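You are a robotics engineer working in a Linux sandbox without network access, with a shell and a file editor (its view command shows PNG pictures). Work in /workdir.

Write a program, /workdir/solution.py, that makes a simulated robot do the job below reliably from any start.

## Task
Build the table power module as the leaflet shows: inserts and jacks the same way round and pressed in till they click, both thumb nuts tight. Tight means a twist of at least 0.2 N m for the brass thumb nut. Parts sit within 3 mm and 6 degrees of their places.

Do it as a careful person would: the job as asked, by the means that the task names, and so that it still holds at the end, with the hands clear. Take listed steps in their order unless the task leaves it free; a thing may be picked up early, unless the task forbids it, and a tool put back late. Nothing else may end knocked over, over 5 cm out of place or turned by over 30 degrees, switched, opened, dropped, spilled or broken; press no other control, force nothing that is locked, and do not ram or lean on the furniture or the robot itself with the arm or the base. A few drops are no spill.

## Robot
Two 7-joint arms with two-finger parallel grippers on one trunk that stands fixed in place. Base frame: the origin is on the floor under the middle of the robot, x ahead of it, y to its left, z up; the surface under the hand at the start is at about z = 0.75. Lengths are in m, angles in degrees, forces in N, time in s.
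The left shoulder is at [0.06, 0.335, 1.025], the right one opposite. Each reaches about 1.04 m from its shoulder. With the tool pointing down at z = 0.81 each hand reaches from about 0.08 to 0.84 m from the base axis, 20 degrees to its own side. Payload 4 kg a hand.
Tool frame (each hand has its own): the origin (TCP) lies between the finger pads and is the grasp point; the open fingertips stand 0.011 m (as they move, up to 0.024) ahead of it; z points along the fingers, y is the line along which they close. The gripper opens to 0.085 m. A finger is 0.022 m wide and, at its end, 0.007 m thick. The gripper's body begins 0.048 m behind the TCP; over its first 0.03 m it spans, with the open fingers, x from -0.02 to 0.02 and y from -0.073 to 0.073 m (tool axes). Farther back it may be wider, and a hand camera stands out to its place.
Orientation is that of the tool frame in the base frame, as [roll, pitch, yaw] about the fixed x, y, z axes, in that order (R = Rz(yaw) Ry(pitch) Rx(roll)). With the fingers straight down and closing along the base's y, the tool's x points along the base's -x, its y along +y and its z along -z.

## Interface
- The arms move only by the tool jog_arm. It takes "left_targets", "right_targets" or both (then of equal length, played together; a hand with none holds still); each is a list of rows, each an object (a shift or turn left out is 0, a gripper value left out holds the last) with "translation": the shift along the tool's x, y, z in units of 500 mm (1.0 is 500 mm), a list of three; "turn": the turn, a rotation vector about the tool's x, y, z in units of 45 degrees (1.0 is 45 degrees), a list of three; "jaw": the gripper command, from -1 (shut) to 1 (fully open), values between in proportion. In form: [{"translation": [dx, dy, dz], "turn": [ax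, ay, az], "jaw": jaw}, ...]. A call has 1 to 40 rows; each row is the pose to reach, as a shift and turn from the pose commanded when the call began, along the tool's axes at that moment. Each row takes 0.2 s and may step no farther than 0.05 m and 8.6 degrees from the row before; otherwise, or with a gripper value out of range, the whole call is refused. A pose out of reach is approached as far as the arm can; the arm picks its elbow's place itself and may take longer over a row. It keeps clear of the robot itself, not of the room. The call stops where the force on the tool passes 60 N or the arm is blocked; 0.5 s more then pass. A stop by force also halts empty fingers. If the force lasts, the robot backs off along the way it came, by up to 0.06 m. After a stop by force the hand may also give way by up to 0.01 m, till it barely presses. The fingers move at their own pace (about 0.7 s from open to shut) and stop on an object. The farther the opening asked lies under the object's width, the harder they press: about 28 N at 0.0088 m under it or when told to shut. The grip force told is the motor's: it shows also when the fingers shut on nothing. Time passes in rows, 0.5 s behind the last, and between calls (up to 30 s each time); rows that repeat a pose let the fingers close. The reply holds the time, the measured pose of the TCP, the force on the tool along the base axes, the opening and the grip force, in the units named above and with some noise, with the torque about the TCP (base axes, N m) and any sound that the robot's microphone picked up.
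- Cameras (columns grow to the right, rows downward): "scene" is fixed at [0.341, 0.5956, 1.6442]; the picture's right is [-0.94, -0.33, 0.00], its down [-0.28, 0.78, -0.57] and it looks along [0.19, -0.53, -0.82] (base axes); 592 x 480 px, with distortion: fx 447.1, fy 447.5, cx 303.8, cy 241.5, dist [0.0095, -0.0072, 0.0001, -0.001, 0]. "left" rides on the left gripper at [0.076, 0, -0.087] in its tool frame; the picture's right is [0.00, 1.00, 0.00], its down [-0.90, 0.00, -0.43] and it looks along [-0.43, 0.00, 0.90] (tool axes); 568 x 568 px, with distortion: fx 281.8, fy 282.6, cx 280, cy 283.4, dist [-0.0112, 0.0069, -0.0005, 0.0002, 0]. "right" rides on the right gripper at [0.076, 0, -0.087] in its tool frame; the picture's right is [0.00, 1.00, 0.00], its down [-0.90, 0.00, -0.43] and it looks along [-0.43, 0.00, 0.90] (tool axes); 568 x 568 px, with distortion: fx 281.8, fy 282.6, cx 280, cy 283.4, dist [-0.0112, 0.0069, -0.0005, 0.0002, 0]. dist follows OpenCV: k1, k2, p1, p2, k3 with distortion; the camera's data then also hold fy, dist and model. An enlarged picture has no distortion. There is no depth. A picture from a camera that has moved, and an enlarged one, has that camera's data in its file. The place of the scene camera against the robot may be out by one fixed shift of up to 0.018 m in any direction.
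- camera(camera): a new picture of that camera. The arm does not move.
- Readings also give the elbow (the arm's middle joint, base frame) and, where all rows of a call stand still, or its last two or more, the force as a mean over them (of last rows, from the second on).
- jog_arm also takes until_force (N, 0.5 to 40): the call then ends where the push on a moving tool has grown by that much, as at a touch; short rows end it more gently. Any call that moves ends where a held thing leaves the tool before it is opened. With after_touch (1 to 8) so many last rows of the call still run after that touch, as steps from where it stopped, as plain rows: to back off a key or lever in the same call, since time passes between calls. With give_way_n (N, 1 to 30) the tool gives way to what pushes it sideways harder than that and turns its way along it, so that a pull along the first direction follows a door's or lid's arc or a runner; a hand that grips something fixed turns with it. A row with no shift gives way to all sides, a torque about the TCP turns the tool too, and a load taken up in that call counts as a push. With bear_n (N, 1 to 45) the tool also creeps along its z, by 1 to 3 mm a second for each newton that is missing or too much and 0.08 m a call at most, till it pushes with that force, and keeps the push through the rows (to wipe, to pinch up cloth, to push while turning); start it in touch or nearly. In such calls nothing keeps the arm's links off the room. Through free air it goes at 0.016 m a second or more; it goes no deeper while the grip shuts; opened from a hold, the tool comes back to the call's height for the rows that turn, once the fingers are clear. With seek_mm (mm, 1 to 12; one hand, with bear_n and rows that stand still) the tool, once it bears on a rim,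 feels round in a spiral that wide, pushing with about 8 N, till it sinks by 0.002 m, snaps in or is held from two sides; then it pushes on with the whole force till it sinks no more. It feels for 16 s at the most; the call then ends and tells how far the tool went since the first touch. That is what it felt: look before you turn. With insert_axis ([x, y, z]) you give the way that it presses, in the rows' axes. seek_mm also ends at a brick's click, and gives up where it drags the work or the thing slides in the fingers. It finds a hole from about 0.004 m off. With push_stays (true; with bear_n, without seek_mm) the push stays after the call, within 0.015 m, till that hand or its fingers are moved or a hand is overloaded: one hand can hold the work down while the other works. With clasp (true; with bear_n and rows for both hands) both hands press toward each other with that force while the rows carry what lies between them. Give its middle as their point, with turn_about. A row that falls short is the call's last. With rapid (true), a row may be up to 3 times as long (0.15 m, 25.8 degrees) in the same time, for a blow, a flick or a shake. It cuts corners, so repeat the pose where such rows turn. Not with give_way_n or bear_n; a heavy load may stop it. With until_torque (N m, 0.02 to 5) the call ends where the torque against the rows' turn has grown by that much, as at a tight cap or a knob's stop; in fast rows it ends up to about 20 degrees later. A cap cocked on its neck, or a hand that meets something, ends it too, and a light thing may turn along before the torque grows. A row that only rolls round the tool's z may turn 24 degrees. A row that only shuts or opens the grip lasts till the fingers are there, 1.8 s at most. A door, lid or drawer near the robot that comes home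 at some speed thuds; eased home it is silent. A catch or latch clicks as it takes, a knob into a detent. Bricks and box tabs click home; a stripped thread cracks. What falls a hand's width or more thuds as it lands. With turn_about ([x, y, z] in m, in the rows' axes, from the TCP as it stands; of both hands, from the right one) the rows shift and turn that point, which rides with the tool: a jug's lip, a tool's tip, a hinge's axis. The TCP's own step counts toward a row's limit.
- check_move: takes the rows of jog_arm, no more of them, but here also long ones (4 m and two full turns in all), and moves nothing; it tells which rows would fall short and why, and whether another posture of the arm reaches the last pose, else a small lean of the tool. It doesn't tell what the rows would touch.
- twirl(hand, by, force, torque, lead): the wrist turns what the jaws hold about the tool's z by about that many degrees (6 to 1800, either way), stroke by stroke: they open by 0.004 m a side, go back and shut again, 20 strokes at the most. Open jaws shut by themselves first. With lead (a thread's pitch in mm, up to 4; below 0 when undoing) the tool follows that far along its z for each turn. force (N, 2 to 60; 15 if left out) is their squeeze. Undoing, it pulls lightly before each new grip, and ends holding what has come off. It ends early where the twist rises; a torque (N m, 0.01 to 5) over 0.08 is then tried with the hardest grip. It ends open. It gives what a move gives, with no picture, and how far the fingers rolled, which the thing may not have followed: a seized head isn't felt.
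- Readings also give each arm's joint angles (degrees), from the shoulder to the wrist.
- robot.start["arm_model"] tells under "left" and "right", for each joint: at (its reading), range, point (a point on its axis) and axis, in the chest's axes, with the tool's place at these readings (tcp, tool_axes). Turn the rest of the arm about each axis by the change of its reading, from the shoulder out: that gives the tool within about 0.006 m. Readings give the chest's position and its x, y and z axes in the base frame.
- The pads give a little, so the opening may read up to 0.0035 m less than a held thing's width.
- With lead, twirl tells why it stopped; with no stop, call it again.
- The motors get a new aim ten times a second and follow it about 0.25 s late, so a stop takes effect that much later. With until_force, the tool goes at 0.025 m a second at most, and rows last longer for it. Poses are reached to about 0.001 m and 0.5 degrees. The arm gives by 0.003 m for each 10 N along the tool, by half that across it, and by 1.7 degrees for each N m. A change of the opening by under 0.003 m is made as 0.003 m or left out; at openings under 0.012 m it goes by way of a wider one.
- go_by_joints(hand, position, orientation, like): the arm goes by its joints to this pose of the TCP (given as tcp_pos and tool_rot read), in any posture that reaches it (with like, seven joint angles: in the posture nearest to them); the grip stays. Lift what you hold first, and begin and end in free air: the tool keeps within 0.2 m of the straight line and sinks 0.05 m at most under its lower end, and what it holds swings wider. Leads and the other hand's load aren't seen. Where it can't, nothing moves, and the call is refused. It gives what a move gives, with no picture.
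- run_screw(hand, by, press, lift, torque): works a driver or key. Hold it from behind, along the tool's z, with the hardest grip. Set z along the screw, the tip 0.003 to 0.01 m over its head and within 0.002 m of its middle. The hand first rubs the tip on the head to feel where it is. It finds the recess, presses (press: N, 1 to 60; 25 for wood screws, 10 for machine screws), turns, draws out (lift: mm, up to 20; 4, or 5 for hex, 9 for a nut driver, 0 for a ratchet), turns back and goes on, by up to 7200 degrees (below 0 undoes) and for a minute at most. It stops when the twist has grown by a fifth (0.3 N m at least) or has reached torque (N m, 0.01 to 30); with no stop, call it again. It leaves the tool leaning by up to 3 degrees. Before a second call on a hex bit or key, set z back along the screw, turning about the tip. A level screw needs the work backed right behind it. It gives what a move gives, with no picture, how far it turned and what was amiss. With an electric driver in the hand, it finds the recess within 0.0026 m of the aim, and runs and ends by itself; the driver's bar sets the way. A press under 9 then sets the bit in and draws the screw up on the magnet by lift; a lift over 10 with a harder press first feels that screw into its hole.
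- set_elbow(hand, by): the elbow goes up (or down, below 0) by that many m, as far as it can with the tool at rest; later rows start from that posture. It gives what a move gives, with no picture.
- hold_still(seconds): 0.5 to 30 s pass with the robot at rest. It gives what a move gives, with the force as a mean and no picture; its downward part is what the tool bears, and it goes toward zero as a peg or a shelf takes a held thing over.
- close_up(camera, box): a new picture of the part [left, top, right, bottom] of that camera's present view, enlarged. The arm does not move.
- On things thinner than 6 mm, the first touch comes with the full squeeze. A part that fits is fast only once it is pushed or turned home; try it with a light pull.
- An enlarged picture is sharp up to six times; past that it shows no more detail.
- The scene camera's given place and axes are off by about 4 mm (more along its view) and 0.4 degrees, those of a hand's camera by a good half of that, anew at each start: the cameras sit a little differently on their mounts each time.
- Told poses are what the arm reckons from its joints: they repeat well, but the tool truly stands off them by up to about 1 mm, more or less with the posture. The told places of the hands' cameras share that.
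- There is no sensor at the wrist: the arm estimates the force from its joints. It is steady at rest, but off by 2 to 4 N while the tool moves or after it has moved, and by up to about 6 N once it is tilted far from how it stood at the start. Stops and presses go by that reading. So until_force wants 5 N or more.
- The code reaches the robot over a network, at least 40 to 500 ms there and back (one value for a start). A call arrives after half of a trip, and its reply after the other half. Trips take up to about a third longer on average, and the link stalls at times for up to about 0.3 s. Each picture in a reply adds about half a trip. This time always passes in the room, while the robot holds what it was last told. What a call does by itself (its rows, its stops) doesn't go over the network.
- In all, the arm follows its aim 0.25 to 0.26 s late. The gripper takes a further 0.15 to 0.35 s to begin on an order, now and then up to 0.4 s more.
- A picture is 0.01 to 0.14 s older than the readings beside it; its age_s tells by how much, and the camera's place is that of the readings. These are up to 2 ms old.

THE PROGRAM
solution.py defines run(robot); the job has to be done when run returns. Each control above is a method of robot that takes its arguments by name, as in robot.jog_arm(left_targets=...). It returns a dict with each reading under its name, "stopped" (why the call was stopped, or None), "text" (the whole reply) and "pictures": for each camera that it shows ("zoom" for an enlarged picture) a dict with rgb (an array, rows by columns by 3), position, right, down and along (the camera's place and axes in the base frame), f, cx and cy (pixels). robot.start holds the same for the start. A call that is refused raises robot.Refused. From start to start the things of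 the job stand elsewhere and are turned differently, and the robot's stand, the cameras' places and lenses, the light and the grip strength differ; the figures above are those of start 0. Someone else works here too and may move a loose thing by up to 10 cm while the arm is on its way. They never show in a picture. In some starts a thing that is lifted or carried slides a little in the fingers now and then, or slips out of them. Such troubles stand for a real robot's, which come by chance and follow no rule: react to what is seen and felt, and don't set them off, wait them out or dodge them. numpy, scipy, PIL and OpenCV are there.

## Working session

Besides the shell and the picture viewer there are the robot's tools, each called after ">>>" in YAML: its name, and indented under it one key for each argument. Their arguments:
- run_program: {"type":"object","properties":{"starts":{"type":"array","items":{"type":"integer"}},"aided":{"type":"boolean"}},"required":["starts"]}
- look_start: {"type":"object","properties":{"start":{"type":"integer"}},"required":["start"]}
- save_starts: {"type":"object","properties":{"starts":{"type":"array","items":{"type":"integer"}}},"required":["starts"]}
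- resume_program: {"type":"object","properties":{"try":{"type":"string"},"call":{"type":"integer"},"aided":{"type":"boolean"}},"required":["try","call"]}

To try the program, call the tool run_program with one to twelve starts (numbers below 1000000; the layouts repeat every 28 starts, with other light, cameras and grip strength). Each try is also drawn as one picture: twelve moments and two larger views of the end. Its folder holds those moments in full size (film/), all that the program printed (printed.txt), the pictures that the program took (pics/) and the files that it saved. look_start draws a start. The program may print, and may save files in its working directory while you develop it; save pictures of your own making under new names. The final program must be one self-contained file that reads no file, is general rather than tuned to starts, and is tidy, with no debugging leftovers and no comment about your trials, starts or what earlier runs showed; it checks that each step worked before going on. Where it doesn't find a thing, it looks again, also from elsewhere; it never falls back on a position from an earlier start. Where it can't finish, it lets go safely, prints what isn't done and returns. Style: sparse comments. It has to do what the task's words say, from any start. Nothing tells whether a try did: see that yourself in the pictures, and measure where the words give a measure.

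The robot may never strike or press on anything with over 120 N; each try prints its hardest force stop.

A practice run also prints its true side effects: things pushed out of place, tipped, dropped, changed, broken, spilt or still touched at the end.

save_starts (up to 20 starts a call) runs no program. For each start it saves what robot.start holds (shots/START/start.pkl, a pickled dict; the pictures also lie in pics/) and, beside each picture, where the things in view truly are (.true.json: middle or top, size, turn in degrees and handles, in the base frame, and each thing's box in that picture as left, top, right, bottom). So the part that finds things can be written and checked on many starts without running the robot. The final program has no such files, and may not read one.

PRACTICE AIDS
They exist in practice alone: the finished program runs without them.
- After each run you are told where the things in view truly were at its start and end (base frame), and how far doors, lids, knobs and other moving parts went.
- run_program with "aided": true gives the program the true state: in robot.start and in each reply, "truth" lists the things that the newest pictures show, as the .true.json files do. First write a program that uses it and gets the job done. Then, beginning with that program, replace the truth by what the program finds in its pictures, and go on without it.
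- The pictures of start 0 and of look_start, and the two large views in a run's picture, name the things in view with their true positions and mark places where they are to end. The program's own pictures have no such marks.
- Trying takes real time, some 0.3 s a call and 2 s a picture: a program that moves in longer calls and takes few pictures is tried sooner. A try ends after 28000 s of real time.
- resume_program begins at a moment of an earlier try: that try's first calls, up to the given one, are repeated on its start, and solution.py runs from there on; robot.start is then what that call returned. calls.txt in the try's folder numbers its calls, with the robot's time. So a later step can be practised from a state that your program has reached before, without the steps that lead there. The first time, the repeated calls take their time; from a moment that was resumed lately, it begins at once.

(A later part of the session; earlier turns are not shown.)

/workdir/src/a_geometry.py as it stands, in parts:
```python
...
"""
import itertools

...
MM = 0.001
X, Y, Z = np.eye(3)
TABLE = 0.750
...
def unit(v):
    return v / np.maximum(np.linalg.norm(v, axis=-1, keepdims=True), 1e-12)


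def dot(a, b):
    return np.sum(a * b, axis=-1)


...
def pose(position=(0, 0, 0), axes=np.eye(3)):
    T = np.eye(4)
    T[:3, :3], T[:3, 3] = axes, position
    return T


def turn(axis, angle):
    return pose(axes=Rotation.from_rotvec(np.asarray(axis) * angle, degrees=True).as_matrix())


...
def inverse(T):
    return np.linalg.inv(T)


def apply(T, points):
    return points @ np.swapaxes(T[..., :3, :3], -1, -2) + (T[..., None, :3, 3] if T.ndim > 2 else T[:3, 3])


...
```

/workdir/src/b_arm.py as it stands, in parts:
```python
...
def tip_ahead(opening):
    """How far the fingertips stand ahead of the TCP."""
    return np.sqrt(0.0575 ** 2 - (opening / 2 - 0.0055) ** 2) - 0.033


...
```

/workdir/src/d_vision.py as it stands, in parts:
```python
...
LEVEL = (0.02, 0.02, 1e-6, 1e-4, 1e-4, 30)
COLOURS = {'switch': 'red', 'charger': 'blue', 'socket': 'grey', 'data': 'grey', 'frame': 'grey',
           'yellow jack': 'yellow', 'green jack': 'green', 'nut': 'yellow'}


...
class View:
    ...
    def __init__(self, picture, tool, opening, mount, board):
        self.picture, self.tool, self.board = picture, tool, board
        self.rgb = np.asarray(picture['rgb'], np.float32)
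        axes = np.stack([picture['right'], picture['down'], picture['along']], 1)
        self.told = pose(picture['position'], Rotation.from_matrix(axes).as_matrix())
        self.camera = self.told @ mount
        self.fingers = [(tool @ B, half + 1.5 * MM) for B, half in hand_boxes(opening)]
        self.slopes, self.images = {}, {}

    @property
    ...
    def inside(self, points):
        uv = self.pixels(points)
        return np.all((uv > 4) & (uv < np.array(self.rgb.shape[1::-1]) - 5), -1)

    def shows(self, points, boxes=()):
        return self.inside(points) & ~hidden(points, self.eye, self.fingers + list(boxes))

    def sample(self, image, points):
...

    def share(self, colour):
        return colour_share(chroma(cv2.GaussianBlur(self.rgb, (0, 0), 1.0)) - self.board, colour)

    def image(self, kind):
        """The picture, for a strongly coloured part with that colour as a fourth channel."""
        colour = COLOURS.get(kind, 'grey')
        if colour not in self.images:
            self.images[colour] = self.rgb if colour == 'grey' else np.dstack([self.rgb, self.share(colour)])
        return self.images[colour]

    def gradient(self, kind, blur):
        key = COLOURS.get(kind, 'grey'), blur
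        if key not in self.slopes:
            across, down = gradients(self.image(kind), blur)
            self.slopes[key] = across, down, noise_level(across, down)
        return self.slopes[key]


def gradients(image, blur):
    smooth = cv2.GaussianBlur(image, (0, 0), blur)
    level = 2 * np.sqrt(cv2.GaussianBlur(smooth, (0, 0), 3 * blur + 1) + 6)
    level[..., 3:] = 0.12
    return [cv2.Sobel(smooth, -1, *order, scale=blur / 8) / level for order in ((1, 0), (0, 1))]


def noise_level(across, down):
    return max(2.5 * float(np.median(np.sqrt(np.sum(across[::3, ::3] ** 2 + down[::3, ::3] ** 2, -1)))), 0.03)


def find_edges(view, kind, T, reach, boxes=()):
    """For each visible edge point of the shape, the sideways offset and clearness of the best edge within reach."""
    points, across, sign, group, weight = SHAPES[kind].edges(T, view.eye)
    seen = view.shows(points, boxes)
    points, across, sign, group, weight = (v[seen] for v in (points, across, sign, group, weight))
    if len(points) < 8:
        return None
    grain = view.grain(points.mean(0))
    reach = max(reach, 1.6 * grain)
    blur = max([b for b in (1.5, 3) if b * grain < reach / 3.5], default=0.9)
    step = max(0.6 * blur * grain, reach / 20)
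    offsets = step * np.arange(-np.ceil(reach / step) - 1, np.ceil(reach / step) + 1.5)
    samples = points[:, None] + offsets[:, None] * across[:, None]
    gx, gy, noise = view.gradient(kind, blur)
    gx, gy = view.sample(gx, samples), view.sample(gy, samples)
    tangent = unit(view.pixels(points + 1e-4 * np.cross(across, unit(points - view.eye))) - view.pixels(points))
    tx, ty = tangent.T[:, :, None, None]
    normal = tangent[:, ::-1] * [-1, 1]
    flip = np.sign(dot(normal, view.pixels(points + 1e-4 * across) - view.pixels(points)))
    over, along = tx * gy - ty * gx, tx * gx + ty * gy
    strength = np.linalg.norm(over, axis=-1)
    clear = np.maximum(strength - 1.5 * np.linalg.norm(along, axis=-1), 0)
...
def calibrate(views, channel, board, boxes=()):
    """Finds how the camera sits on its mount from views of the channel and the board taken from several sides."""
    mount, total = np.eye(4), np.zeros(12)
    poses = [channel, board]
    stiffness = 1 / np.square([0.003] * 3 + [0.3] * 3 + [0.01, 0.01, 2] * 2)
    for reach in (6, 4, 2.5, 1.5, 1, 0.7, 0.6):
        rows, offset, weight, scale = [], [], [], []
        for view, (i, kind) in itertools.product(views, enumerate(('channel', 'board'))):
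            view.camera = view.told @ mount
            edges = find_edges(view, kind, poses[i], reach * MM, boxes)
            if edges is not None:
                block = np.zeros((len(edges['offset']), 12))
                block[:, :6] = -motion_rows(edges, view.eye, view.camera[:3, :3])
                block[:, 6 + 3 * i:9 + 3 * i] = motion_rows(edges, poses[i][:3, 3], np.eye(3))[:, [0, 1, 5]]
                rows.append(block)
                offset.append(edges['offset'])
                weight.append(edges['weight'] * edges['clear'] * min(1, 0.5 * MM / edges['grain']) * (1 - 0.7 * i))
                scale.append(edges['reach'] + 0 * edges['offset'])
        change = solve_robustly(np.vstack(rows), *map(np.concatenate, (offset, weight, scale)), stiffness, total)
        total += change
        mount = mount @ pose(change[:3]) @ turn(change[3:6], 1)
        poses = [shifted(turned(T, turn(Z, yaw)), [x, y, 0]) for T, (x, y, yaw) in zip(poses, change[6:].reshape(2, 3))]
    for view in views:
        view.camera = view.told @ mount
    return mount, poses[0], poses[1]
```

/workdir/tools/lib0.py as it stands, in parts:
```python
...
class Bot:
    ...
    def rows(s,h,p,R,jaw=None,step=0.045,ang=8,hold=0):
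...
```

View /workdir/view/a.png

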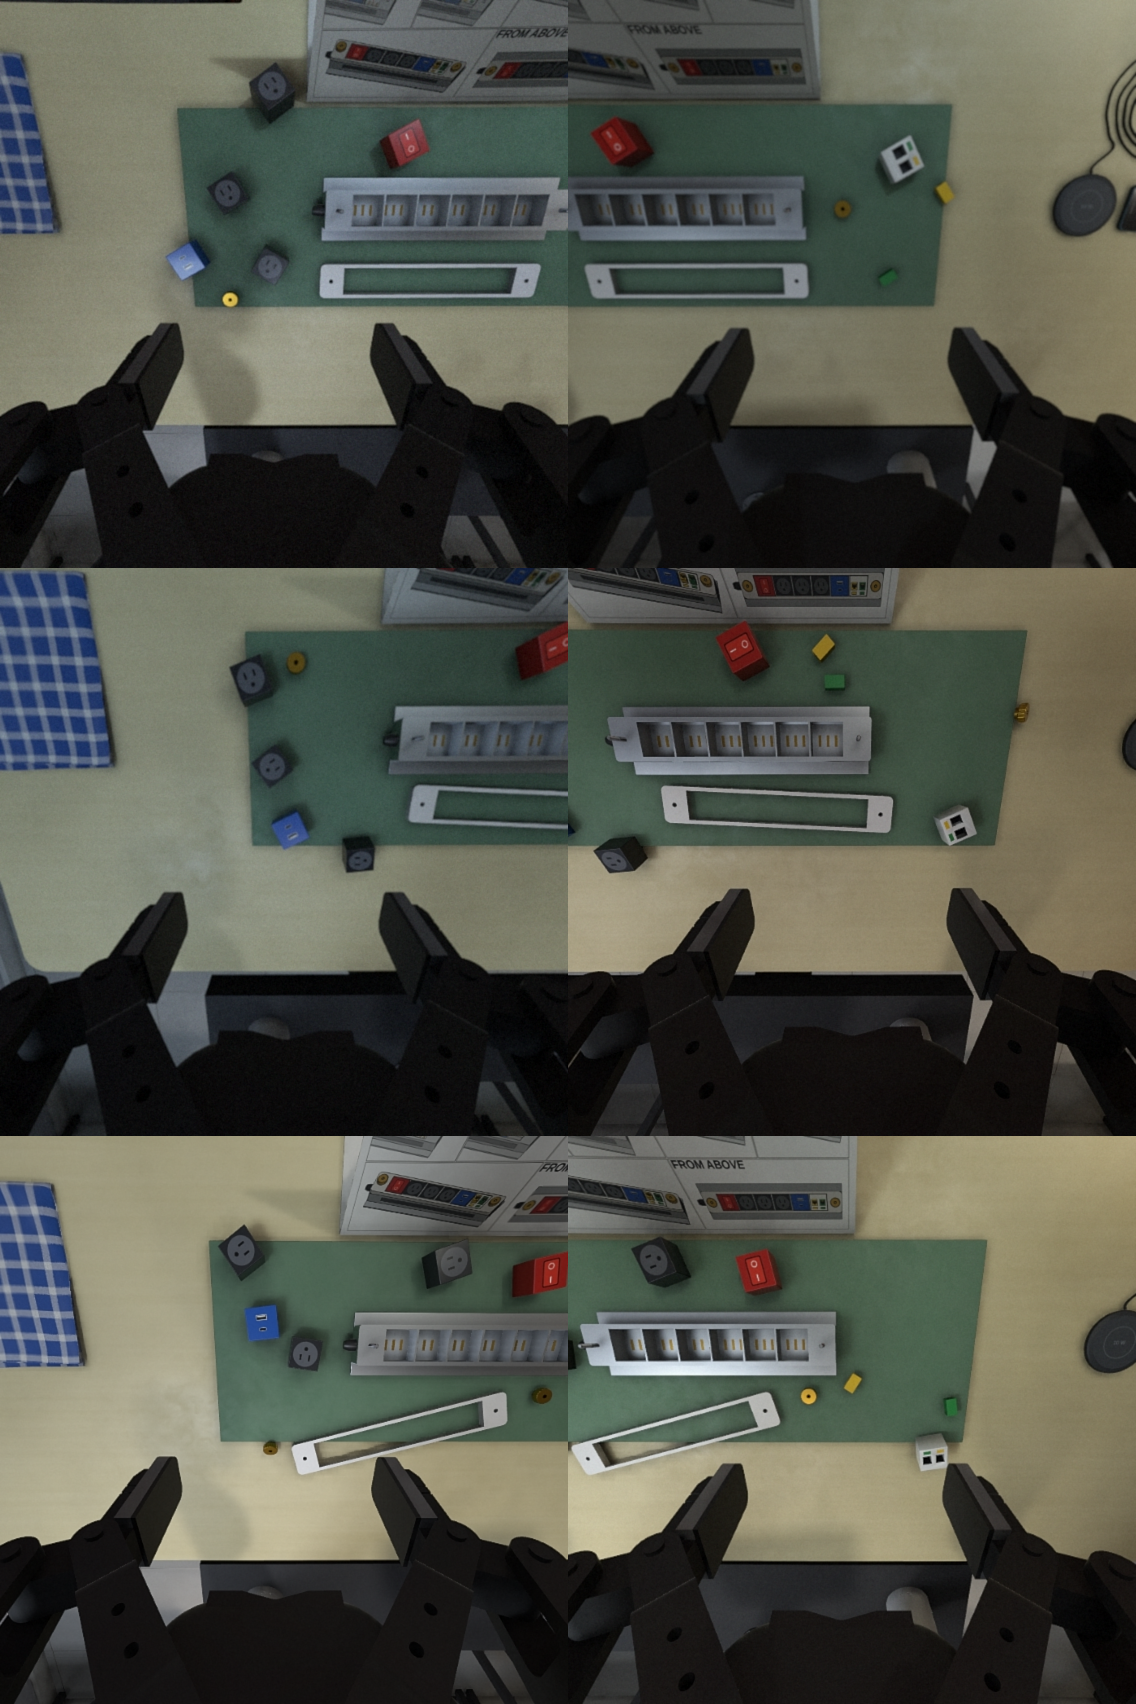

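```bash
cd /workdir && ls . runs/013_start28 runs/010_start28 /tmp/*.py; cat tools/lib0.py; head -c 2500 runs/013_start28/printed.txt
```

```text
/tmp/t1.py
/tmp/t2.py
/tmp/t3.py
/tmp/t4.py
/tmp/t5.py
/tmp/t6.py
/tmp/top.py
/tmp/v.py

.:
pics
runs
shots
solution.py
src
start0
tools
view

runs/010_start28:
calls.txt
film
film.png
pics
printed.txt
solution.py

runs/013_start28:
calls.txt
film
film.png
pics
printed.txt
solution.py
import numpy as np, cv2, pickle, json
from scipy.spatial.transform import Rotation as Rot
def rpy(a): return Rot.from_euler('xyz',a,degrees=True).as_matrix()
def Rz(a): return Rot.from_euler('z',a,degrees=True).as_matrix()
def Ry(a): return Rot.from_euler('y',a,degrees=True).as_matrix()
def Rx(a): return Rot.from_euler('x',a,degrees=True).as_matrix()
DOWN=np.diag([-1.,1,-1])
CAMP=np.array([0.076,0,-0.087])
class Bot:
    wide=30
    def __init__(s,robot):
        s.r=robot; s.last=robot.start; s.n=0; s.cmd={h:s.pose(h) for h in ('left','right')}; s.quiet=False
    def pose(s,h): return np.array(s.last[h+'_tcp_pos']),rpy(s.last[h+'_tool_rot'])
    def rows(s,h,p,R,jaw=None,step=0.045,ang=8,hold=0):
        p0,R0=s.cmd[h]
        t=R0.T@(np.array(p)-p0); w=Rot.from_matrix(R0.T@R).as_rotvec(degrees=True)
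        n=int(max(1,np.ceil(np.linalg.norm(t)/step),np.ceil(np.linalg.norm(w)/ang)))
        rows=[]
        for i in list(range(1,n+1))+[n]*hold:
            r={'translation':list(map(float,t*i/n/0.5)),'turn':list(map(float,w*i/n/45))}
            if jaw is not None: r['jaw']=float(jaw)
            rows.append(r)
        return rows
    def move(s,h,p,R,jaw=None,step=0.045,ang=8,hold=0,**k):
        rows=s.rows(h,p,R,jaw,step,ang,hold)
        s.last=s.r.jog_arm(**{h+'_targets':rows[:40]},**k)
        s.cmd[h]=(np.array(p,float),R)
        if s.last['stopped'] or len(rows)>40 or 'bear_n' in k or 'give_way_n' in k or 'out of reach' in s.last['text']: s.cmd[h]=s.pose(h)
        if len(rows)>40 and not s.last['stopped']: return s.move(h,p,R,jaw,step,ang,hold,**k)
        q,Q=s.pose(h)
        L=s.last
        if not s.quiet or extra(L): print(h[0],np.round(q*1000,1),'e',np.round((q-p)*1000,1),round(np.degrees(Rot.from_matrix(Q.T@R).magnitude()),1),'F',L[h+'_ft_force'],'w',L[h+'_grip_width'],L[h+'_grip_force'],[e[:s.wide] for e in extra(L)] or '')
        return s.last
    def save(s,name,pic):
        cv2.imwrite(name+'.png',pic['rgb'][:,:,::-1]); pickle.dump(pic,open(name+'.pkl','wb'))
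    def shot(s,h,name):
        r=s.r.camera(camera=h); p=r['pictures'][h]; s.save(name,p); return p
    def zoom(s,h,box,name):
        r=s.r.close_up(camera=h,box=[int(b) for b in box]); p=r['pictures']['zoom']; s.save(name,p); return p
def project(pic,P):
    d=np.array(P)-pic['position']; z=d@pic['along']
    return np.stack([pic['cx']+pic['f']*(d@pic['right'])/z,pic['cy']+pic.get('fy',pic['f'])*(d@pic['down'])/z],-1)
def tip(w): return 0.011+np.sqrt(0.0575**2-(w/2-0.0055)**2)-0.044
def jaw(w): return float(np.clip(w/0.085*2-1,-1,1))
def extra(r):
    std=('stops so','clock','left_','right_','chest','left joints','right joints')
    return [l for l in r['text'].split('\n') if not l.startswith(std)]
def truth(r,name): return [(t['centre'],t['yaw'],t['tilt'],t['foot_top_z']) for t in r.get('truth',[]) if t['name']==name]
twirl 420 0.3 224.3 [0.607, 0.2145, 0.8337] [-179.7, -0.1, -80.2] [0.29, -0.07, -0.11] 0.038 ['fingers rolled: 420.0', 'strokes: 4']
TRUTH ([0.607, 0.214, 0.815], 175.0, 0, [0.808, 0.823]) [([0.607, 0.059, 0.791], -90.0, 0, [0.758, 0.824])]
shut 228.8 -8.1 16.9 Tz -0.05 0.026 30.2 []
T0.2 230.2 -10.3 18.7 Tz -0.19 0.0256 30.8 ['stopped in row 3 ']
  rest 232.1 -10.3 18.7 Tz -0.13 0.0256 30.7 []
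open 233.8 -10.3 18.7 Tz -0.12 0.0364 0.1 []
TRUTH ([0.607, 0.214, 0.815], 176.0, 0, [0.808, 0.823]) [([0.607, 0.059, 0.791], -90.0, 0, [0.758, 0.824])]
shut 236.1 -10.3 18.7 Tz -0.13 0.0256 31.0 []
T0.3 238.1 -18.2 25.3 Tz 0.05 0.0252 30.3 ['stopped in row 5 ']
  rest 240.1 -18.0 25.2 Tz 0.01 0.0252 30.8 []
open 241.8 -18.0 25.2 Tz 0.06 0.036 0.1 []
TRUTH ([0.607, 0.214, 0.815], 176.0, 0, [0.808, 0.823]) [([0.607, 0.059, 0.791], -90.0, 0, [0.758, 0.824])]
shut 244.1 -18.0 25.2 Tz 0.06 0.0252 31.3 []
T0.45 246.6 -33.6 38.2 Tz 0.09 0.0252 31.1 []
  rest 248.5 -33.8 38.5 Tz -0.23 0.0252 30.4 []
open 250.2 -34.3 38.9 Tz -0.19 0.036 0.1 []
TRUTH ([0.607, 0.214, 0.815], 164.0, 0, [0.808, 0.823]) [([0.607, 0.059, 0.791], -90.0, 0, [0.758, 0.824])]
shut 252.5 -34.3 38.9 Tz -0.24 0.0252 30.9 []
step0.5 253.6 -34.3 39.0 Tz 0.06 0.0252 31.3 []
step0.5 254.7 -34.6 39.2 Tz -0.07 0.0252 30.0 []
step0.5 255.8 -35.3 39.7 Tz 0.18 0.0252 30.6 []
step0.5 256.9 -35.6 40.0 Tz 0.05 0.0252 30.3 []
open 258.6 -36.2 40.5 Tz -0.06 0.036 0.1 []
TRUTH ([0.607, 0.214, 0.815], 163.0, 0, [0.808, 0.823]) [([0.607, 0.059, 0.791], -90.0, 0, [0.758, 0.824])]
shut 260.9 -36.1 40.5 Tz -0.1 0.0252 30.7 []
step1 262.1 -36.5 40.8 Tz 0.26 0.0252 30.7 []
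step1 263.2 -37.7 41.8 Tz 0.34 0.0256 31.0 []
step1 264.3 -38.4 42.3 Tz 0.4 0.0256 31.0 []
step1 265.4 -39.6 43.2 Tz 0.26 0.0256 30.9 []
open 267.1 -40.2 43.7 Tz -0.1 0.0364 0.1 []
TRUTH ([0.607, 0.214, 0.815], 161.0, 0, [0.808, 0.823]) [([0.607, 0.059, 0.791], -90.0, 0, [0.758, 0.824])]
shut 269.6 -40.1 43.7 Tz -0.1 0.0256 30.7 []
step8 270.7 -47.7 49.9 Tz 0.06 0.026 30.7 []
step8 271.8 -56.0 56.6 Tz 0.0 0.0256 31.0 []
step8 272.9 -63.7 62.9 Tz 0.06 0.0252 30.9 []
step8 274.0 -71.4 70.0 Tz 0.37 0.0256 31.1 []
open 275.9 -72.1 70.6 Tz -0.14 0.0364 0.1 []
TRUTH ([0.607, 0.214, 0.815], 160.0, 0, [0.808, 0.823]) [([0.607, 0.059, 0.791], -90.0, 0, [0.758, 0.824])]
shut 280.2 -0.2 26.1 Tz -0.05 0.0256 30.6 []
fast 281.8 -60.4 63.8 Tz 0.07 0.0256 31.0 []
open 283.5 -60.4 64.1 Tz -0.04 0.0364 0.1 []
TRUTH ([0.607, 0.214, 0.815], 157.0, 0, [0.808, 0.823]) [([0.607
```

```bash
cd /workdir && tail -n +52 runs/010_start28/solution.py; echo -----; tail -n +52 runs/011_start28/solution.py; cut -c1-200 runs/011_start28/printed.txt | head -40; echo ----;  tail -n +52 runs/012_start28/solution.py;  cut -c1-200 runs/012_start28/printed.txt | head -30
```

```text
    h='left' if exp in 'AB' else 'right'
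    def mv(p,R,j=None,**k):
        q,Q=b.pose(h)
        if np.linalg.norm(q-b.cmd[h][0])>0.002: b.cmd[h]=(q,Q)
        return b.move(h,np.array(p,float),R,j,**k)
    def tr(n):
        r=robot.camera(camera='scene'); print('TRUTH',truth(r,n))
    def raw(rows,**k):
        r=robot.jog_arm(**{h+'_targets':rows},**k); b.last=r; b.cmd[h]=b.pose(h)
        print('raw',r['clock'],r[h+'_tcp_pos'],r[h+'_tool_rot'],r[h+'_ft_force'],r[h+'_torque'],r[h+'_grip_width'],r[h+'_grip_force'],[e[:150] for e in extra(r)]); return r
    if exp in 'AB':
        b.quiet=True
        G=Rz(90)@DOWN
        z=0.760+tip(0.058)
        mv([0.492,0.05,0.87],G,1)
        mv([0.492,0.05,z],G,jaw(0.075))
        mv([0.492,0.05,z],G,-1)
        mv([0.492,0.05,0.87],G)
        mv([0.607,0.05,0.87],G)
        mv([0.607,0.05,z+0.07],G)
        b.quiet=False
        mv([0.607,0.05,z+0.036],G,step=0.001,until_force=8)
        b.quiet=True
        mv(b.cmd[h][0],G,jaw(0.075))
        mv([0.607,0.05,0.88],G)
        tr('face frame')
        z=0.760+tip(0.026)
        G=DOWN
        mv([0.461,0.384,0.88],G,jaw(0.05))
        mv([0.461,0.384,z],G)
        mv([0.461,0.384,z],G,-1)
        mv([0.461,0.384,0.88],G)
        G=Rz(90)@DOWN
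        mv([0.607,0.214,0.88],G)
        G=Rz(180)@DOWN
        mv([0.607,0.214,0.88],G)
        G=Rz(290)@DOWN
        mv([0.607,0.214,0.88],G)
        b.quiet=False
        mv([0.607,0.214,z+0.069],G)
        mv([0.607,0.214,z+0.05],G,step=0.001,until_force=8)
        raw([{}]*6,bear_n=8)
        raw([{'translation':[0,0,-0.002/0.5]}]*2)
        tr('brass thumb nut')
        if exp=='A':
            for k in range(9):
                r=raw([{'turn':[0,0,20*i/45],'translation':[0,0,i*20/360*0.001/0.5]} for i in range(1,15)],until_torque=0.15)
                tr('brass thumb nut')
                if r['stopped']: break
                raw([{'jaw':jaw(0.036)}])
                raw([{'turn':[0,0,-20*i/45]} for i in range(1,15)])
                raw([{'jaw':-1}])
            for k in range(3):
                raw([{'turn':[0,0,2*i/45]} for i in range(1,6)]+[{'turn':[0,0,10/45]}]*3)
        else:
            for k in range(2):
                r=robot.twirl(hand=h,by=1080,lead=1.0,torque=0.3); b.last=r
                print(r['clock'],r[h+'_tcp_pos'],r[h+'_tool_rot'],r[h+'_ft_force'],r[h+'_torque'],r[h+'_grip_width'],extra(r))
                tr('brass thumb nut')
                if 'twist' in r['text'] or 'tight' in r['text']: break
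        return
    b.quiet=True
    G=Rz(29)@DOWN
    mv([0.674,-0.275,0.88],G,1)
    z=0.796-0.010+tip(0.045)
    mv([0.674,-0.275,z],G,jaw(0.065))
    mv([0.674,-0.275,z],G,-1)
    mv([0.674,-0.275,0.895],G)
    G=Rz(-90)@DOWN
    mv([0.607,-0.07,0.895],G)
    b.quiet=False
    mv([0.607,-0.07,z+0.040],G)
    raw([{}]*5,bear_n=10,seek_mm=3)
    if exp=='C': raw([{}]*8,bear_n=25)
    else:
        raw([{'translation':[0,0,0.0005*i/0.5]} for i in range(1,30)],until_force=28)
    raw([{'translation':[0,0,-0.002*i/0.5]} for i in range(1,2)]*3)
    raw([{'translation':[0,0,-0.002*i/0.5]} for i in range(1,2)]*3)
    raw([{'jaw':jaw(0.06)}])
    mv([0.607,-0.07,0.88],G)
    tr('data insert')
    c=np.array([0.497,-0.265,0.7653]); P=Rz(-60)@Ry(-90)
    G=Rz(-60)@Ry(-30)@DOWN
    p=c+P@[-0.0005,0,0.002]-G[:,2]*0.0244
    mv(p+[0,0,0.08],G,jaw(0.04))
    mv(p-G[:,2]*0.03,G)
    mv(p,G)
    b.shot(h,'j_pre')
    mv(p,G,-1)
    mv(p+[0,0,0.06],G)
    b.shot(h,'j_held'); b.zoom(h,[220,230,340,350],'j_heldz')
    P2=Rz(-90); c2=np.array([0.50,-0.23,0.758+0.014])
    G2=P2@P.T@G; p2=c2+P2@P.T@(p-c)
    mv(p2+[0,0,0.06],G2); print(b.last[h+'_joint angles'])
    mv(p2+[0,0,0.006],G2)
    mv(p2+[0,0,-0.004],G2,step=0.001,until_force=5)
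    b.shot('scene','j_scene')
    mv(b.cmd[h][0],G2,jaw(0.04))
    mv(p2-G2[:,2]*0.04+[0,0,0.04],G2)
    tr('green data jack')
    G=Rz(-90)@DOWN
    mv(c2+[0,0,0.09],G)
    z=0.786-0.010+0.0244
    mv([c2[0],c2[1],z],G)
    mv([c2[0],c2[1],z],G,-1)
    mv([c2[0],c2[1],0.885],G)
    mv([0.607,-0.0805,0.885],G)
    mv([0.607,-0.0805,z+0.053],G)
    b.shot(h,'j_hover'); b.zoom(h,[220,200,340,320],'j_hoverz')
    raw([{}]*5,bear_n=10,seek_mm=3)
    b.zoom(h,[220,200,340,320],'j_inz')
    tr('green data jack')
    raw([{'translation':[0,0,-0.001/0.5]}]*2)
    raw([{'jaw':jaw(0.03)}])
    mv([0.607,-0.0805,0.86],G)
    tr('green data jack')
    mv([0.607,-0.0805,0.86],G,-1)
    mv([0.607,-0.0805,0.847],G)
    for k in range(10):
        r=raw([{'translation':[0,0,0.002/0.5]}]*3)
        if r[h+'_ft_force'][2]>33: break
    mv([0.607,-0.0805,0.88],G,1)
    tr('green data jack')
    b.shot(h,'j_end'); b.zoom(h,[200,170,360,330],'j_endz')
-----
        r=robot.camera(camera='scene'); print('TRUTH',truth(r,n)[0],truth(r,'power module channel'))
    def raw(rows,**k):
        r=robot.jog_arm(**{h+'_targets':rows},**k); b.last=r; b.cmd[h]=b.pose(h)
        print('raw',r['clock'],r[h+'_tcp_pos'][2],r[h+'_tool_rot'][2],r[h+'_ft_force'],r[h+'_torque'][2],r[h+'_grip_width'],r[h+'_grip_force'],[e[:150] for e in extra(r)]); return r
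    r=robot.twirl(hand=h,by=720,lead=1.0,torque=0.3); b.last=r
    print(r['clock'],r[h+'_tcp_pos'],r[h+'_tool_rot'],r[h+'_ft_force'],r[h+'_torque'],r[h+'_grip_width'],extra(r))
    tr('brass thumb nut')
    raw([{'turn':[0,0,-20*i/45]} for i in range(1,3)])
    raw([{'turn':[0,0,5/45]}]*3)
    raw([{'jaw':-1}]*3)
    for k in range(16):
        raw([{'turn':[0,0,2/45]}]*3)
        if k%2: tr('brass thumb nut')
    raw([{'jaw':0}]*3)
    tr('brass thumb nut')
232.5 [0.6069, 0.2144, 0.8333] [-179.9, 0.2, -37.2] [-0.8, 0.0, 0.2] [-0.19, -0.14, -0.03] 0.038 ['fingers rolled: 425.0', 'strokes: 5', 'stopped: the twist at the wrist rose to the torque asked for']
TRUTH ([0.607, 0.214, 0.815], 160.0, 0, [0.808, 0.823]) [([0.607, 0.059, 0.791], -90.0, 0, [0.758, 0.824])]
raw 234.4 0.8333 3.0 [0.6, -1.4, 0.9] -0.08 0.038 0.0 []
raw 235.9 0.8335 -2.3 [-1.4, -1.5, -0.2] -0.13 0.038 0.0 []
raw 238.1 0.8334 -2.4 [-2.1, -1.2, 1.0] -0.08 0.0252 31.1 []
raw 239.6 0.8334 -3.9 [-1.2, -2.4, 0.6] -0.02 0.0252 30.8 []
raw 241.1 0.8334 -5.9 [-1.1, -0.7, 0.2] 0.02 0.0252 30.9 []
TRUTH ([0.607, 0.214, 0.815], 159.0, 0, [0.808, 0.823]) [([0.607, 0.059, 0.791], -90.0, 0, [0.758, 0.824])]
raw 243.2 0.8333 -7.7 [0.0, -0.4, 0.3] 0.03 0.0252 30.7 []
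raw 244.7 0.8333 -9.8 [-0.1, -0.3, -0.1] 0.32 0.0252 30.9 []
TRUTH ([0.607, 0.214, 0.815], 159.0, 0, [0.808, 0.823]) [([0.607, 0.059, 0.791], -90.0, 0, [0.758, 0.824])]
raw 246.8 0.8333 -11.7 [-1.3, -1.3, 2.3] 0.1 0.0256 30.5 []
raw 248.3 0.8332 -13.7 [-1.8, -2.0, 0.8] 0.08 0.0256 30.8 []
TRUTH ([0.607, 0.214, 0.815], 158.0, 0, [0.808, 0.823]) [([0.607, 0.059, 0.791], -90.0, 0, [0.758, 0.824])]
raw 250.4 0.8332 -15.8 [-0.1, -0.5, 0.6] 0.16 0.0256 30.2 []
raw 251.9 0.8331 -17.9 [-0.8, -0.2, -0.1] -0.12 0.0256 30.8 []
TRUTH ([0.607, 0.214, 0.815], 158.0, 0, [0.808, 0.823]) [([0.607, 0.059, 0.791], -90.0, 0, [0.758, 0.824])]
raw 254.1 0.8331 -19.8 [0.0, -0.3, 0.1] -0.1 0.026 30.1 []
raw 255.6 0.833 -21.9 [-0.4, -0.1, 0.4] 0.01 0.026 30.9 []
TRUTH ([0.607, 0.214, 0.815], 157.0, 0, [0.808, 0.823]) [([0.607, 0.059, 0.791], -90.0, 0, [0.758, 0.824])]
raw 257.7 0.833 -23.8 [-1.4, -0.1, 0.5] -0.05 0.026 31.3 []
raw 259.2 0.833 -25.9 [-2.1, 0.0, 0.9] 0.02 0.026 30.5 []
TRUTH ([0.607, 0.214, 0.815], 157.0, 0, [0.808, 0.823]) [([0.607, 0.059, 0.791], -90.0, 0, [0.758, 0.824])]
raw 261.3 0.833 -28.2 [-0.2, 0.0, 0.1] -0.09 0.0256 31.2 []
raw 263.6 0.833 -30.0 [-2.8, 0.0, 0.2] -0.26 0.0256 30.7 []
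TRUTH ([0.607, 0.214, 0.815], 157.0, 0, [0.808, 0.823]) [([0.607, 0.059, 0.791], -90.0, 0, [0.758, 0.824])]
raw 265.7 0.8331 -32.1 [-0.4, -0.1, 0.6] -0.08 0.0256 30.8 []
raw 267.2 0.8332 -34.0 [-1.0, -0.9, -0.6] -0.15 0.0252 30.3 []
TRUTH ([0.607, 0.214, 0.815], 157.0, 0, [0.808, 0.823]) [([0.607, 0.059, 0.791], -90.0, 0, [0.758, 0.824])]
raw 270.7 0.8339 -34.1 [-1.1, -1.6, -0.2] -0.14 0.042 0.1 []
TRUTH ([0.607, 0.214, 0.815], 157.0, 0, [0.808, 0.823]) [([0.607, 0.059, 0.791], -90.0, 0, [0.758, 0.824])]
----
        r=robot.camera(camera='scene'); print('TRUTH',truth(r,n)[0],truth(r,'power module channel'))
    def raw(rows,**k):
        r=robot.jog_arm(**{h+'_targets':rows},**k); b.last=r; b.cmd[h]=b.pose(h)
        print('raw',r['clock'],r[h+'_tcp_pos'][2],r[h+'_tool_rot'][2],r[h+'_ft_force'],r[h+'_torque'][2],r[h+'_grip_width'],r[h+'_grip_force'],[e[:150] for e in extra(r)]); return r
    def tw(by,t,**k):
        r=robot.twirl(hand=h,by=by,lead=1.0,torque=t,**k); b.last=r
        print('twirl',by,t,r['clock'],r[h+'_tcp_pos'],r[h+'_tool_rot'],r[h+'_ft_force'],r[h+'_torque'],r[h+'_grip_width'],extra(r))
        tr('brass thumb nut')
    raw([{'turn':[0,0,-24*i/45]} for i in range(1,7)])
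    raw([{'jaw':-1}])
    raw([{'turn':[0,0,24*i/45],'translation':[0,0,i*24/360*0.001/0.5]} for i in range(1,13)],until_torque=0.3)
    tr('brass thumb nut')
    raw([{'jaw':jaw(0.036)}]+[{'turn':[0,0,-24*i/45]} for i in range(1,13)]+[{'turn':[0,0,-24*12/45],'jaw':-1}])
    raw([{'turn':[0,0,8*i/45],'translation':[0,0,i*8/360*0.001/0.5]} for i in range(1,30)],until_torque=0.25)
    tr('brass thumb nut')
    for t in (0.25,0.4,0.55,0.8,1.2):
        tw(120,t)
raw 182.5 0.835 -56.0 [-0.8, -1.0, 0.3] -0.24 0.038 0.0 []
raw 184.2 0.8348 -56.3 [-1.3, -1.5, 1.6] -0.26 0.0256 30.9 []
raw 185.7 0.8346 -78.6 [-0.9, -0.8, 0.7] 0.05 0.0256 31.3 ['stopped in row 2 (left hand): the torque grew by the amount asked; the commanded pose is now the measured one']
TRUTH ([0.607, 0.214, 0.817], -150.0, 0, [0.809, 0.824]) [([0.607, 0.059, 0.791], -90.0, 0, [0.758, 0.824])]
raw 193.8 0.8348 -150.7 [-0.3, -1.1, 0.1] 0.08 0.026 31.0 []
raw 200.5 0.8339 -22.5 [-0.3, -0.7, 0.7] 0.18 0.026 30.5 []
TRUTH ([0.607, 0.214, 0.816], -21.0, 0, [0.808, 0.823]) [([0.607, 0.059, 0.791], -90.0, 0, [0.758, 0.824])]
twirl 120 0.25 209.3 [0.6072, 0.2147, 0.8337] [-179.7, 0.2, -142.8] [0.1, -0.2, 1.4] [-0.11, -0.25, -0.21] 0.0387 ['fingers rolled: 120.0', 'strokes: 2']
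TRUTH ([0.607, 0.214, 0.816], -141.0, 0, [0.808, 0.823]) [([0.607, 0.059, 0.791], -90.0, 0, [0.758, 0.824])]
twirl 120 0.4 227.7 [0.6074, 0.2146, 0.8326] [-179.8, 0.7, -142.1] [0.5, -1.0, -0.5] [0.1, -0.07, 0.11] 0.0387 ['fingers rolled: 120.0', 'strokes: 2']
TRUTH ([0.607, 0.214, 0.815], 159.0, 0, [0.808, 0.823]) [([0.607, 0.059, 0.791], -90.0, 0, [0.758, 0.824])]
twirl 120 0.55 246.7 [0.6075, 0.2149, 0.8327] [-179.7, 0.5, -142.2] [-0.2, -0.2, -0.4] [0.02, -0.05, -0.18] 0.0387 ['fingers rolled: 120.0', 'strokes: 2']
TRUTH ([0.607, 0.214, 0.815], 158.0, 0, [0.808, 0.823]) [([0.607, 0.059, 0.791], -90.0, 0, [0.758, 0.824])]
twirl 120 0.8 263.6 [0.6067, 0.2145, 0.833] [-179.8, 0.6, -142.2] [-0.3, -0.8, 0.6] [0.0, -0.13, -0.02] 0.0387 ['fingers rolled: 120.0', 'strokes: 2']
TRUTH ([0.607, 0.214, 0.815], 158.0, 0, [0.808, 0.823]) [([0.607, 0.059, 0.791], -90.0, 0, [0.758, 0.824])]
twirl 120 1.2 280.9 [0.6063, 0.2141, 0.8327] [-179.4, 1.0, -141.8] [-0.4, -0.4, -0.4] [0.1, -0.09, -0.11] 0.0387 ['fingers rolled: 120.0', 'strokes: 2']
TRUTH ([0.607, 0.214, 0.815], 157.0, 0, [0.808, 0.823]) [([0.607, 0.059, 0.791], -90.0, 0, [0.758, 0.824])]
```

```bash
cd /workdir && cp -r src /tmp/src_v0 && cat >> src/a_geometry.py <<'E'
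SIGNS = np.array(list(itertools.product((-1, 1), repeat=3)))


class Boxes:
    """Rectangular blocks, each with a pose and half sizes."""

    def __init__(self, poses=(), halves=()):
        self.poses, self.halves = np.reshape(poses, (-1, 4, 4)), np.reshape(halves, (-1, 3))

    def __add__(self, other):
        return Boxes(np.concatenate([self.poses, other.poses]), np.concatenate([self.halves, other.halves]))

    def moved(self, T):
        return Boxes(T @ self.poses, self.halves)

    def grown(self, by):
        return Boxes(self.poses, self.halves + by)

    def corners(self):
        return apply(self.poses, SIGNS * self.halves[:, None]).reshape(-1, 3)

    def near(self, point, radius):
        outside = np.maximum(np.abs(apply(inverse(self.poses), point[None])[:, 0]) - self.halves, 0)
        keep = np.linalg.norm(outside, axis=1) < radius
        return Boxes(self.poses[keep], self.halves[keep])

    def crossings(self, points, ways):
        """At what multiples of their ways the lines from the points enter and leave each box."""
        start = apply(inverse(self.poses), points)
        way = ways @ self.poses[:, :3, :3] + 1e-9
        reach = np.sign(way) * self.halves[:, None]
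        return ((-reach - start) / way).max(-1), ((reach - start) / way).min(-1)

    def hide(self, points, eye):
        """Which points have a box between them and the eye."""
        hidden = []
        for some in np.array_split(points, 1 + len(points) // 3000):
            enter, leave = self.crossings(some, eye - some)
            hidden.append((np.maximum(enter, 0) < np.minimum(leave, 1)).any(0))
        return np.concatenate(hidden)

    def gaps_below(self, points):
        """How far each point could sink before it meets a box or the table."""
        enter, leave = self.crossings(points, -Z[None])
        gaps = np.where((enter < leave) & (enter > -0.012), enter, np.inf)
        return np.minimum(gaps.min(0, initial=np.inf), points[:, 2] - TABLE)

    def clearance(self, others, sweep=(0, 0, 0)):
        """The least gap to the other boxes while these are shifted by sweep; negative where they overlap."""
        a, b = np.broadcast_arrays(self.poses[:, None, :3, :3].swapaxes(-1, -2), others.poses[:, :3, :3].swapaxes(-1, -2))
        axes = unit(np.concatenate([a, b] + [np.cross(a, b[..., [i], :] + 1e-6) for i in range(3)], -2))
        sweep = np.array(sweep) / 2
        offset = others.poses[:, :3, 3] - self.poses[:, None, :3, 3] - sweep
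        gaps = np.abs(dot(axes, offset[..., None, :])) - np.abs(axes @ sweep)
        gaps -= dot(np.abs(axes @ a.swapaxes(-1, -2)), self.halves[:, None, None])
        gaps -= dot(np.abs(axes @ b.swapaxes(-1, -2)), others.halves[:, None])
        return gaps.max(-1).min(initial=np.inf)


def block(centre, size, yaw=0):
    """One box, given in mm."""
    return Boxes(pose(np.array(centre) * MM) @ turn(Z, yaw), np.array(size) * MM / 2)
E
cat > src/c_shapes.py <<'E'


# ---------------------------------------------------------------- shapes
# Every part has the channel's axes when it is in place: x away from the labelled side, y towards the gland, z up.

BODY, MARK = 0, 1


class Shape:
    """Edge points to match with pictures, and boxes for what a thing hides and blocks. Sizes are given in mm."""

    def __init__(self, name, colour, size, spacing):
        self.name, self.colour, self.half, self.spacing = name, colour, np.array(size) * MM / 2, spacing
        self.rows, self.rods, self.boxes = [], [], Boxes()

    def edge(self, point, along, face, other, bevel=0, crease=1, sign=0, group=BODY):
        self.rows.append([*(np.array(point) * MM), *along, *face, *other, bevel * MM, crease, sign, group])

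    def spread(self, length):
        count = max(1, round(length / self.spacing))
        return ((np.arange(count) + 0.5) / count - 0.5) * length

    def block(self, centre, size, yaw=0):
        self.boxes += block(centre, size, yaw)
        return self

    def cuboid(self, radius):
        axes, inner = np.eye(3), self.half / MM - radius
        for i, a, b in itertools.product(range(3), (-1, 1), (-1, 1)):
            face, other = a * axes[(i + 1) % 3], b * axes[(i + 2) % 3]
            for s in self.spread(2 * inner[i] - 1):
                self.edge((face + other) * inner + s * axes[i], axes[i], face, other, radius, 0.4)
        return self.block((0, 0, 0), 2 * self.half / MM)

    def outline(self, centre, size, corner=0.0, wall=0, face=1, **look):
        """A level rounded rectangle; wall is 1 on a body, -1 on a hole, 0 on a print; sign 1 is lighter outside."""
        inner = np.array([size[0] / 2 - corner, size[1] / 2 - corner, 0])
        points = []
        for quarter in range(4):
            axes = turn(Z, 90 * quarter)[:3, :3]
            out, along = axes[:, 0], axes[:, 1]
            length = 2 * inner @ np.abs(along)
            if length > 0.9:
                points += [(out * (inner + corner) + s * along, out) for s in self.spread(length - 0.4)]
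            if corner:
                for angle in self.spread(corner * np.pi / 2) / corner + np.pi / 4:
                    slant = np.cos(angle) * out + np.sin(angle) * along
                    points.append(((out + along) * inner + corner * slant, slant))
        for point, out in points:
            self.edge(point + centre, np.cross(face * Z, out), face * Z, wall * out if wall else face * Z, **look)
        return self

    def circle(self, centre, radius, **look):
        return self.outline(centre, (2 * radius, 2 * radius), radius, **look)

    def mark(self, x, y, size, sign, corner=0.0):
        return self.outline((x, y, self.half[2] / MM), size, corner, sign=sign, group=MARK)

    def rod(self, x, y, radius, low, high):
        """An upright cylinder, of which the two flanks show."""
        self.rods += [(x * MM, y * MM, ((low + high) / 2 + s) * MM, side * radius * MM)
                      for s in self.spread(high - low) for side in (-1, 1)]
        for yaw in (0, 45, 90, 135):
            self.block((x, y, (low + high) / 2), (1.94 * radius, 0.8 * radius, high - low), yaw)
        return self

    def done(self):
        self.rows, self.rods = np.array(self.rows), np.reshape(self.rods, (-1, 4))
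        self.points, self.along, self.face, self.other = (self.rows[:, i:i + 3] for i in (0, 3, 6, 9))
        self.bevel, self.crease, self.sign, self.group = self.rows[:, 12:].T
        self.skin = self.points + self.bevel[:, None] * (self.face + self.other)
        return self

    def joined(self, other, offset):
        """This shape with another one added at that offset."""
        both = copy.copy(self)
        both.rows = np.vstack([self.rows, other.rows + np.pad(offset, (0, 13))])
        both.rods = np.vstack([self.rods, other.rods + np.pad(offset, (0, 1))])
        both.boxes = self.boxes + other.boxes.moved(pose(offset))
        return both.done()

    def edges(self, T, eye):
        """Edge points seen from the eye: place, sideways direction, polarity, group and weight."""
        eye = apply(inverse(T), eye)
        sight = unit(eye - self.points)
        facing, beside = dot(self.face, sight), dot(self.other, sight)
        across = unit(np.cross(self.along, sight))
        middle = unit(self.face + self.other)
        rim = np.minimum(facing, beside) < 0.05
        outward = across * np.sign(dot(across, middle))[:, None]
        points = self.points + self.bevel[:, None] * np.where(rim[:, None], outward, middle)
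        weight = (np.maximum(facing, beside) > np.where(self.group == MARK, 0.3, 0.05)) \
            * np.where(rim, 1.0, self.crease) * np.linalg.norm(np.cross(self.along, sight), axis=1) ** 2
        sign, group = self.sign, self.group
        if len(self.rods):
            flank = np.cross(Z, unit(eye - self.rods[:, :3]))
            points = np.vstack([points, self.rods[:, :3] + self.rods[:, 3:] * unit(flank)])
            across = np.vstack([across, unit(flank)])
            weight = np.concatenate([weight, dot(flank, flank)])
            sign, group = (np.concatenate([v, np.zeros(len(flank))]) for v in (sign, group))
        keep = weight > 0.05
        if len(self.boxes.poses) > 1:
            keep[keep] = ~self.boxes.grown(-0.5 * MM).hide(points[keep], eye)
        return apply(T, points[keep]), across[keep] @ T[:3, :3].T, sign[keep], group[keep], weight[keep]


def insert_shape(name, colour):
    return Shape(f'{name} insert', colour, (45, 45, 38), 1.6).cuboid(0.8)


def jack_shape(colour):
    jack = Shape(f'{colour} jack', colour, (16.6, 14.6, 28), 1.0).cuboid(0.6)
    port = np.array([(6, 6), (-2, 6), (-2, 3), (-5.4, 3), (-5.4, -3), (-2, -3), (-2, -6), (6, -6)], float)
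    for a, b in zip(port, np.roll(port, -1, 0)):
        along = unit(b - a)
        for s in jack.spread(np.linalg.norm(b - a) - 0.4):
            jack.edge((*((a + b) / 2 + s * along), 14), (*along, 0), Z, Z, sign=1, group=MARK)
    return jack.done()


def nut_shape():
    nut = Shape('thumb nut', 'yellow', (26, 26, 15), 1.2).rod(0, 0, 12.75, -1.2, 6.7).rod(0, 0, 8, -7.5, -2)
    nut.circle((0, 0, 7.5), 11.85).circle((0, 0, -7.5), 8, wall=1, face=-1)
    nut.circle((0, 0, 6.5), 12.7, wall=1, crease=0).circle((0, 0, -1.2), 12.6, wall=1, face=-1)
    nut.circle((0, 0, 7.5), 3.3, sign=1, group=MARK).circle((0, 0, -7.5), 3.3, face=-1, sign=1, group=MARK)
    return nut.done()


def frame_shape():
    frame = Shape('face frame', 'grey', (58, 364, 12), 3.0)
    frame.outline((0, 0, 6), (58.2, 364.2), 8.5).outline((0, 0, 6), (46.2, 286.6))
    for side in (-1, 1):
        frame.block((26.07 * side, 0, 0), (5.85, 350, 12)).block((0, 162.6 * side, 0), (55, 38.7, 12))
        frame.circle((0, STUD * side, 6), 3.4, sign=1, group=MARK)
    return frame.done()


def channel_shape():
    """The origin is in the middle of the channel's top."""
    channel = Shape('channel', 'grey', (96, 364, 76), 3.0)
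    channel.outline((0, 0, 0), (58, 364), 5, wall=1).outline((0, 0, -32), (96, 364), wall=1)
    channel.block((0, 0, -35), (96, 364, 6)).block(GLAND, (22, 18, 22))
    for y in BAYS:
        channel.outline((0, y, 0), (45.5, 45.5), wall=-1).block((0, y - 24, -13), (46, 2.5, 26))
        for offset in (-12, 0, 12):
            channel.outline((0, y + offset, -25.8), (16, 4), group=MARK)
    channel.spacing = 1.5
    for side in (-1, 1):
        channel.block((25.87 * side, 0, -18), (6.25, 356, 36)).block((0, 162.3 * side, -18), (56, 39.2, 36))
        channel.rod(0, STUD * side, 3, 0, 27).circle((0, STUD * side, 28), 2)
    return channel.done()


BAYS, STUD, GLAND = [(2.5 - i) * 48 for i in range(6)], 164, (0, 191, -19)
SWITCH = insert_shape('switch', 'red').mark(0, 0, (34.4, 22), 1, 3).mark(0, 0, (31.8, 19.3), -1, 2) \
    .mark(8.7, 0, (8.3, 1.5), -1).mark(-8.5, 0, (8.2, 8.2), -1, 4.1).mark(-8.5, 0, (6, 6), 1, 3).done()
SOCKET = insert_shape('socket', 'grey').mark(0, 0, (36.4, 36.4), -1, 18.2).mark(4.6, 6.4, (8.7, 2.6), 1) \
    .mark(4.6, -6.5, (7.8, 2.6), 1).mark(-7.8, 0, (5.6, 5.6), 1, 2.8).done()
CHARGER = insert_shape('charger', 'blue').mark(8.3, 0, (7.3, 15.6), -1).mark(8.3, 0, (5.5, 13.8), 1) \
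    .mark(-8.1, 0, (4.8, 11), -1, 2.4).mark(-8.1, 0, (3.4, 9.6), 1, 1.7).done()
DATA = insert_shape('data', 'grey').mark(0, 10.5, (17.2, 15.2), 1).mark(0, -10.5, (17.2, 15.2), 1) \
    .mark(-15.5, 10.5, (6, 12), 0).mark(-15.5, -10.5, (6, 12), 0).done()
INSERTS, JACKS = (SWITCH, SOCKET, CHARGER, DATA), (jack_shape('yellow'), jack_shape('green'))
NUT, FRAME, CHANNEL = nut_shape(), frame_shape(), channel_shape()
BOARD = Shape('board', 'grey', (310, 800, 8), 6.0).block((0, 0, 0), (310, 800, 8)) \
    .outline((0, 0, 4), (310, 800), wall=1).done()

# The leaflet's steps: the part and where its middle ends, in mm from the channel's origin.
STEPS = [(shape, (0, y, -7)) for shape, y in zip((SWITCH, SOCKET, SOCKET, SOCKET, CHARGER, DATA), BAYS)] \
    + [(JACKS[0], (0, BAYS[5] + 10.5, 10)), (JACKS[1], (0, BAYS[5] - 10.5, 10)),
       (FRAME, (0, 0, 6)), (NUT, (0, STUD, 19.5)), (NUT, (0, -STUD, 19.5))]


def finger_boxes(opening):
    """The fingers and their links, in the tool frame."""
    tip, side, boxes = tip_ahead(opening) / MM, opening / MM / 2, Boxes()
    for s in (-1, 1):
        boxes += block((0, s * (side + 3.5), tip - 7), (22, 7, 14)) + block((0, s * (side + 5.5), tip - 26), (22, 11, 24))
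        boxes += block((0, s * (side + 13), tip - 49), (27, 28, 22)) + block((0, s * (side / 2 + 30), -63), (40, 44, 30))
    return boxes


PALM = block((0, 0, -95), (76, 100, 54)) + block((0, 0, -235), (90, 90, 230))
CAMERA = block((0, 0, -10), (46, 46, 28)).moved(pose((0.076, 0, -0.087)) @ turn(Y, -25.5))
E
sed -i 's/^import itertools/import copy\nimport itertools/' src/a_geometry.py
python3 - <<'E'
import re
s=open('/workdir/src/d_vision.py').read()
s=s.replace("""COLOURS = {'switch': 'red', 'charger': 'blue', 'socket': 'grey', 'data': 'grey', 'frame': 'grey',
           'yellow jack': 'yellow', 'green jack': 'green', 'nut': 'yellow'}
""","")
s=s.replace("self.fingers = [(tool @ B, half + 1.5 * MM) for B, half in hand_boxes(opening)]","self.hand = (finger_boxes(opening) + PALM).grown(1.5 * MM).moved(tool)")
s=s.replace("""    def shows(self, points, boxes=()):
        return self.inside(points) & ~hidden(points, self.eye, self.fingers + list(boxes))
""","""    def shows(self, points, boxes=Boxes()):
        seen = self.inside(points)
        seen[seen] = ~(self.hand + boxes).hide(points[seen], self.eye)
        return seen
""")
s=s.replace("""    def image(self, kind):
        \"\"\"The picture, for a strongly coloured part with that colour as a fourth channel.\"\"\"
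        colour = COLOURS.get(kind, 'grey')
        if colour not in self.images:
            self.images[colour] = self.rgb if colour == 'grey' else np.dstack([self.rgb, self.share(colour)])
        return self.images[colour]

    def gradient(self, kind, blur):
        key = COLOURS.get(kind, 'grey'), blur
        if key not in self.slopes:
            across, down = gradients(self.image(kind), blur)
            self.slopes[key] = across, down, noise_level(across, down)
        return self.slopes[key]
""","""    def image(self, colour):
        \"\"\"The picture, for a strongly coloured part with that colour as a fourth channel.\"\"\"
        return self.rgb if colour == 'grey' else np.dstack([self.rgb, self.share(colour)])

    @functools.lru_cache(7)
    def gradient(self, colour, blur):
        across, down = gradients(self.image(colour), blur)
        return across, down, noise_level(across, down)
""")
s=s.replace("        self.slopes, self.images = {}, {}\n","")
s=s.replace("    def share(self, colour):","    @functools.lru_cache(7)\n    def share(self, colour):")
s=s.replace("SHAPES[kind]","shape").replace("view.gradient(kind, blur)","view.gradient(shape.colour, blur)").replace("boxes=()","boxes=Boxes()")
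s=s.replace("enumerate(('channel', 'board'))","enumerate((CHANNEL, BOARD))")
s=re.sub(r'\bkind\b','shape',s)
open('/workdir/src/d_vision.py','w').write(s)
E
sed -i 's/^import itertools/import functools\nimport itertools/' src/a_geometry.py; grep -n "shape" src/d_vision.py
```

```text
64:        return np.all((uv > 4) & (uv < np.array(self.rgb.shape[1::-1]) - 5), -1)
104:def find_edges(view, shape, T, reach, boxes=Boxes()):
105:    """For each visible edge point of the shape, the sideways offset and clearness of the best edge within reach."""
106:    points, across, sign, group, weight = shape.edges(T, view.eye)
117:    gx, gy, noise = view.gradient(shape.colour, blur)
142:    change = np.zeros(rows.shape[1])
153:    def __init__(self, shape, T, views, boxes=Boxes()):
154:        self.shape, self.pose = shape, T
157:            edges = find_edges(view, shape, T, 0.7 * MM, boxes)
163:        self.seen = seen * shape.spacing
165:        self.evidence = np.sum(hits - 0.4 * seen) * shape.spacing
168:def refine(shape, T, views, spread=FREE, axes=np.eye(3), reaches=(3, 2, 1.3, 0.8, 0.6), boxes=Boxes()):
172:        found = [e for e in (find_edges(v, shape, T, reach * MM, boxes) for v in views) if e is not None]
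182:    return Fit(shape, T, views, boxes)
192:        for view, (i, shape) in itertools.product(views, enumerate((CHANNEL, BOARD))):
194:            edges = find_edges(view, shape, poses[i], reach * MM, boxes)
206:        poses = [shifted(turned(T, turn(Z, yaw)), [x, y, 0]) for T, (x, y, yaw) in zip(poses, change[6:].reshape(2, 3))]
```

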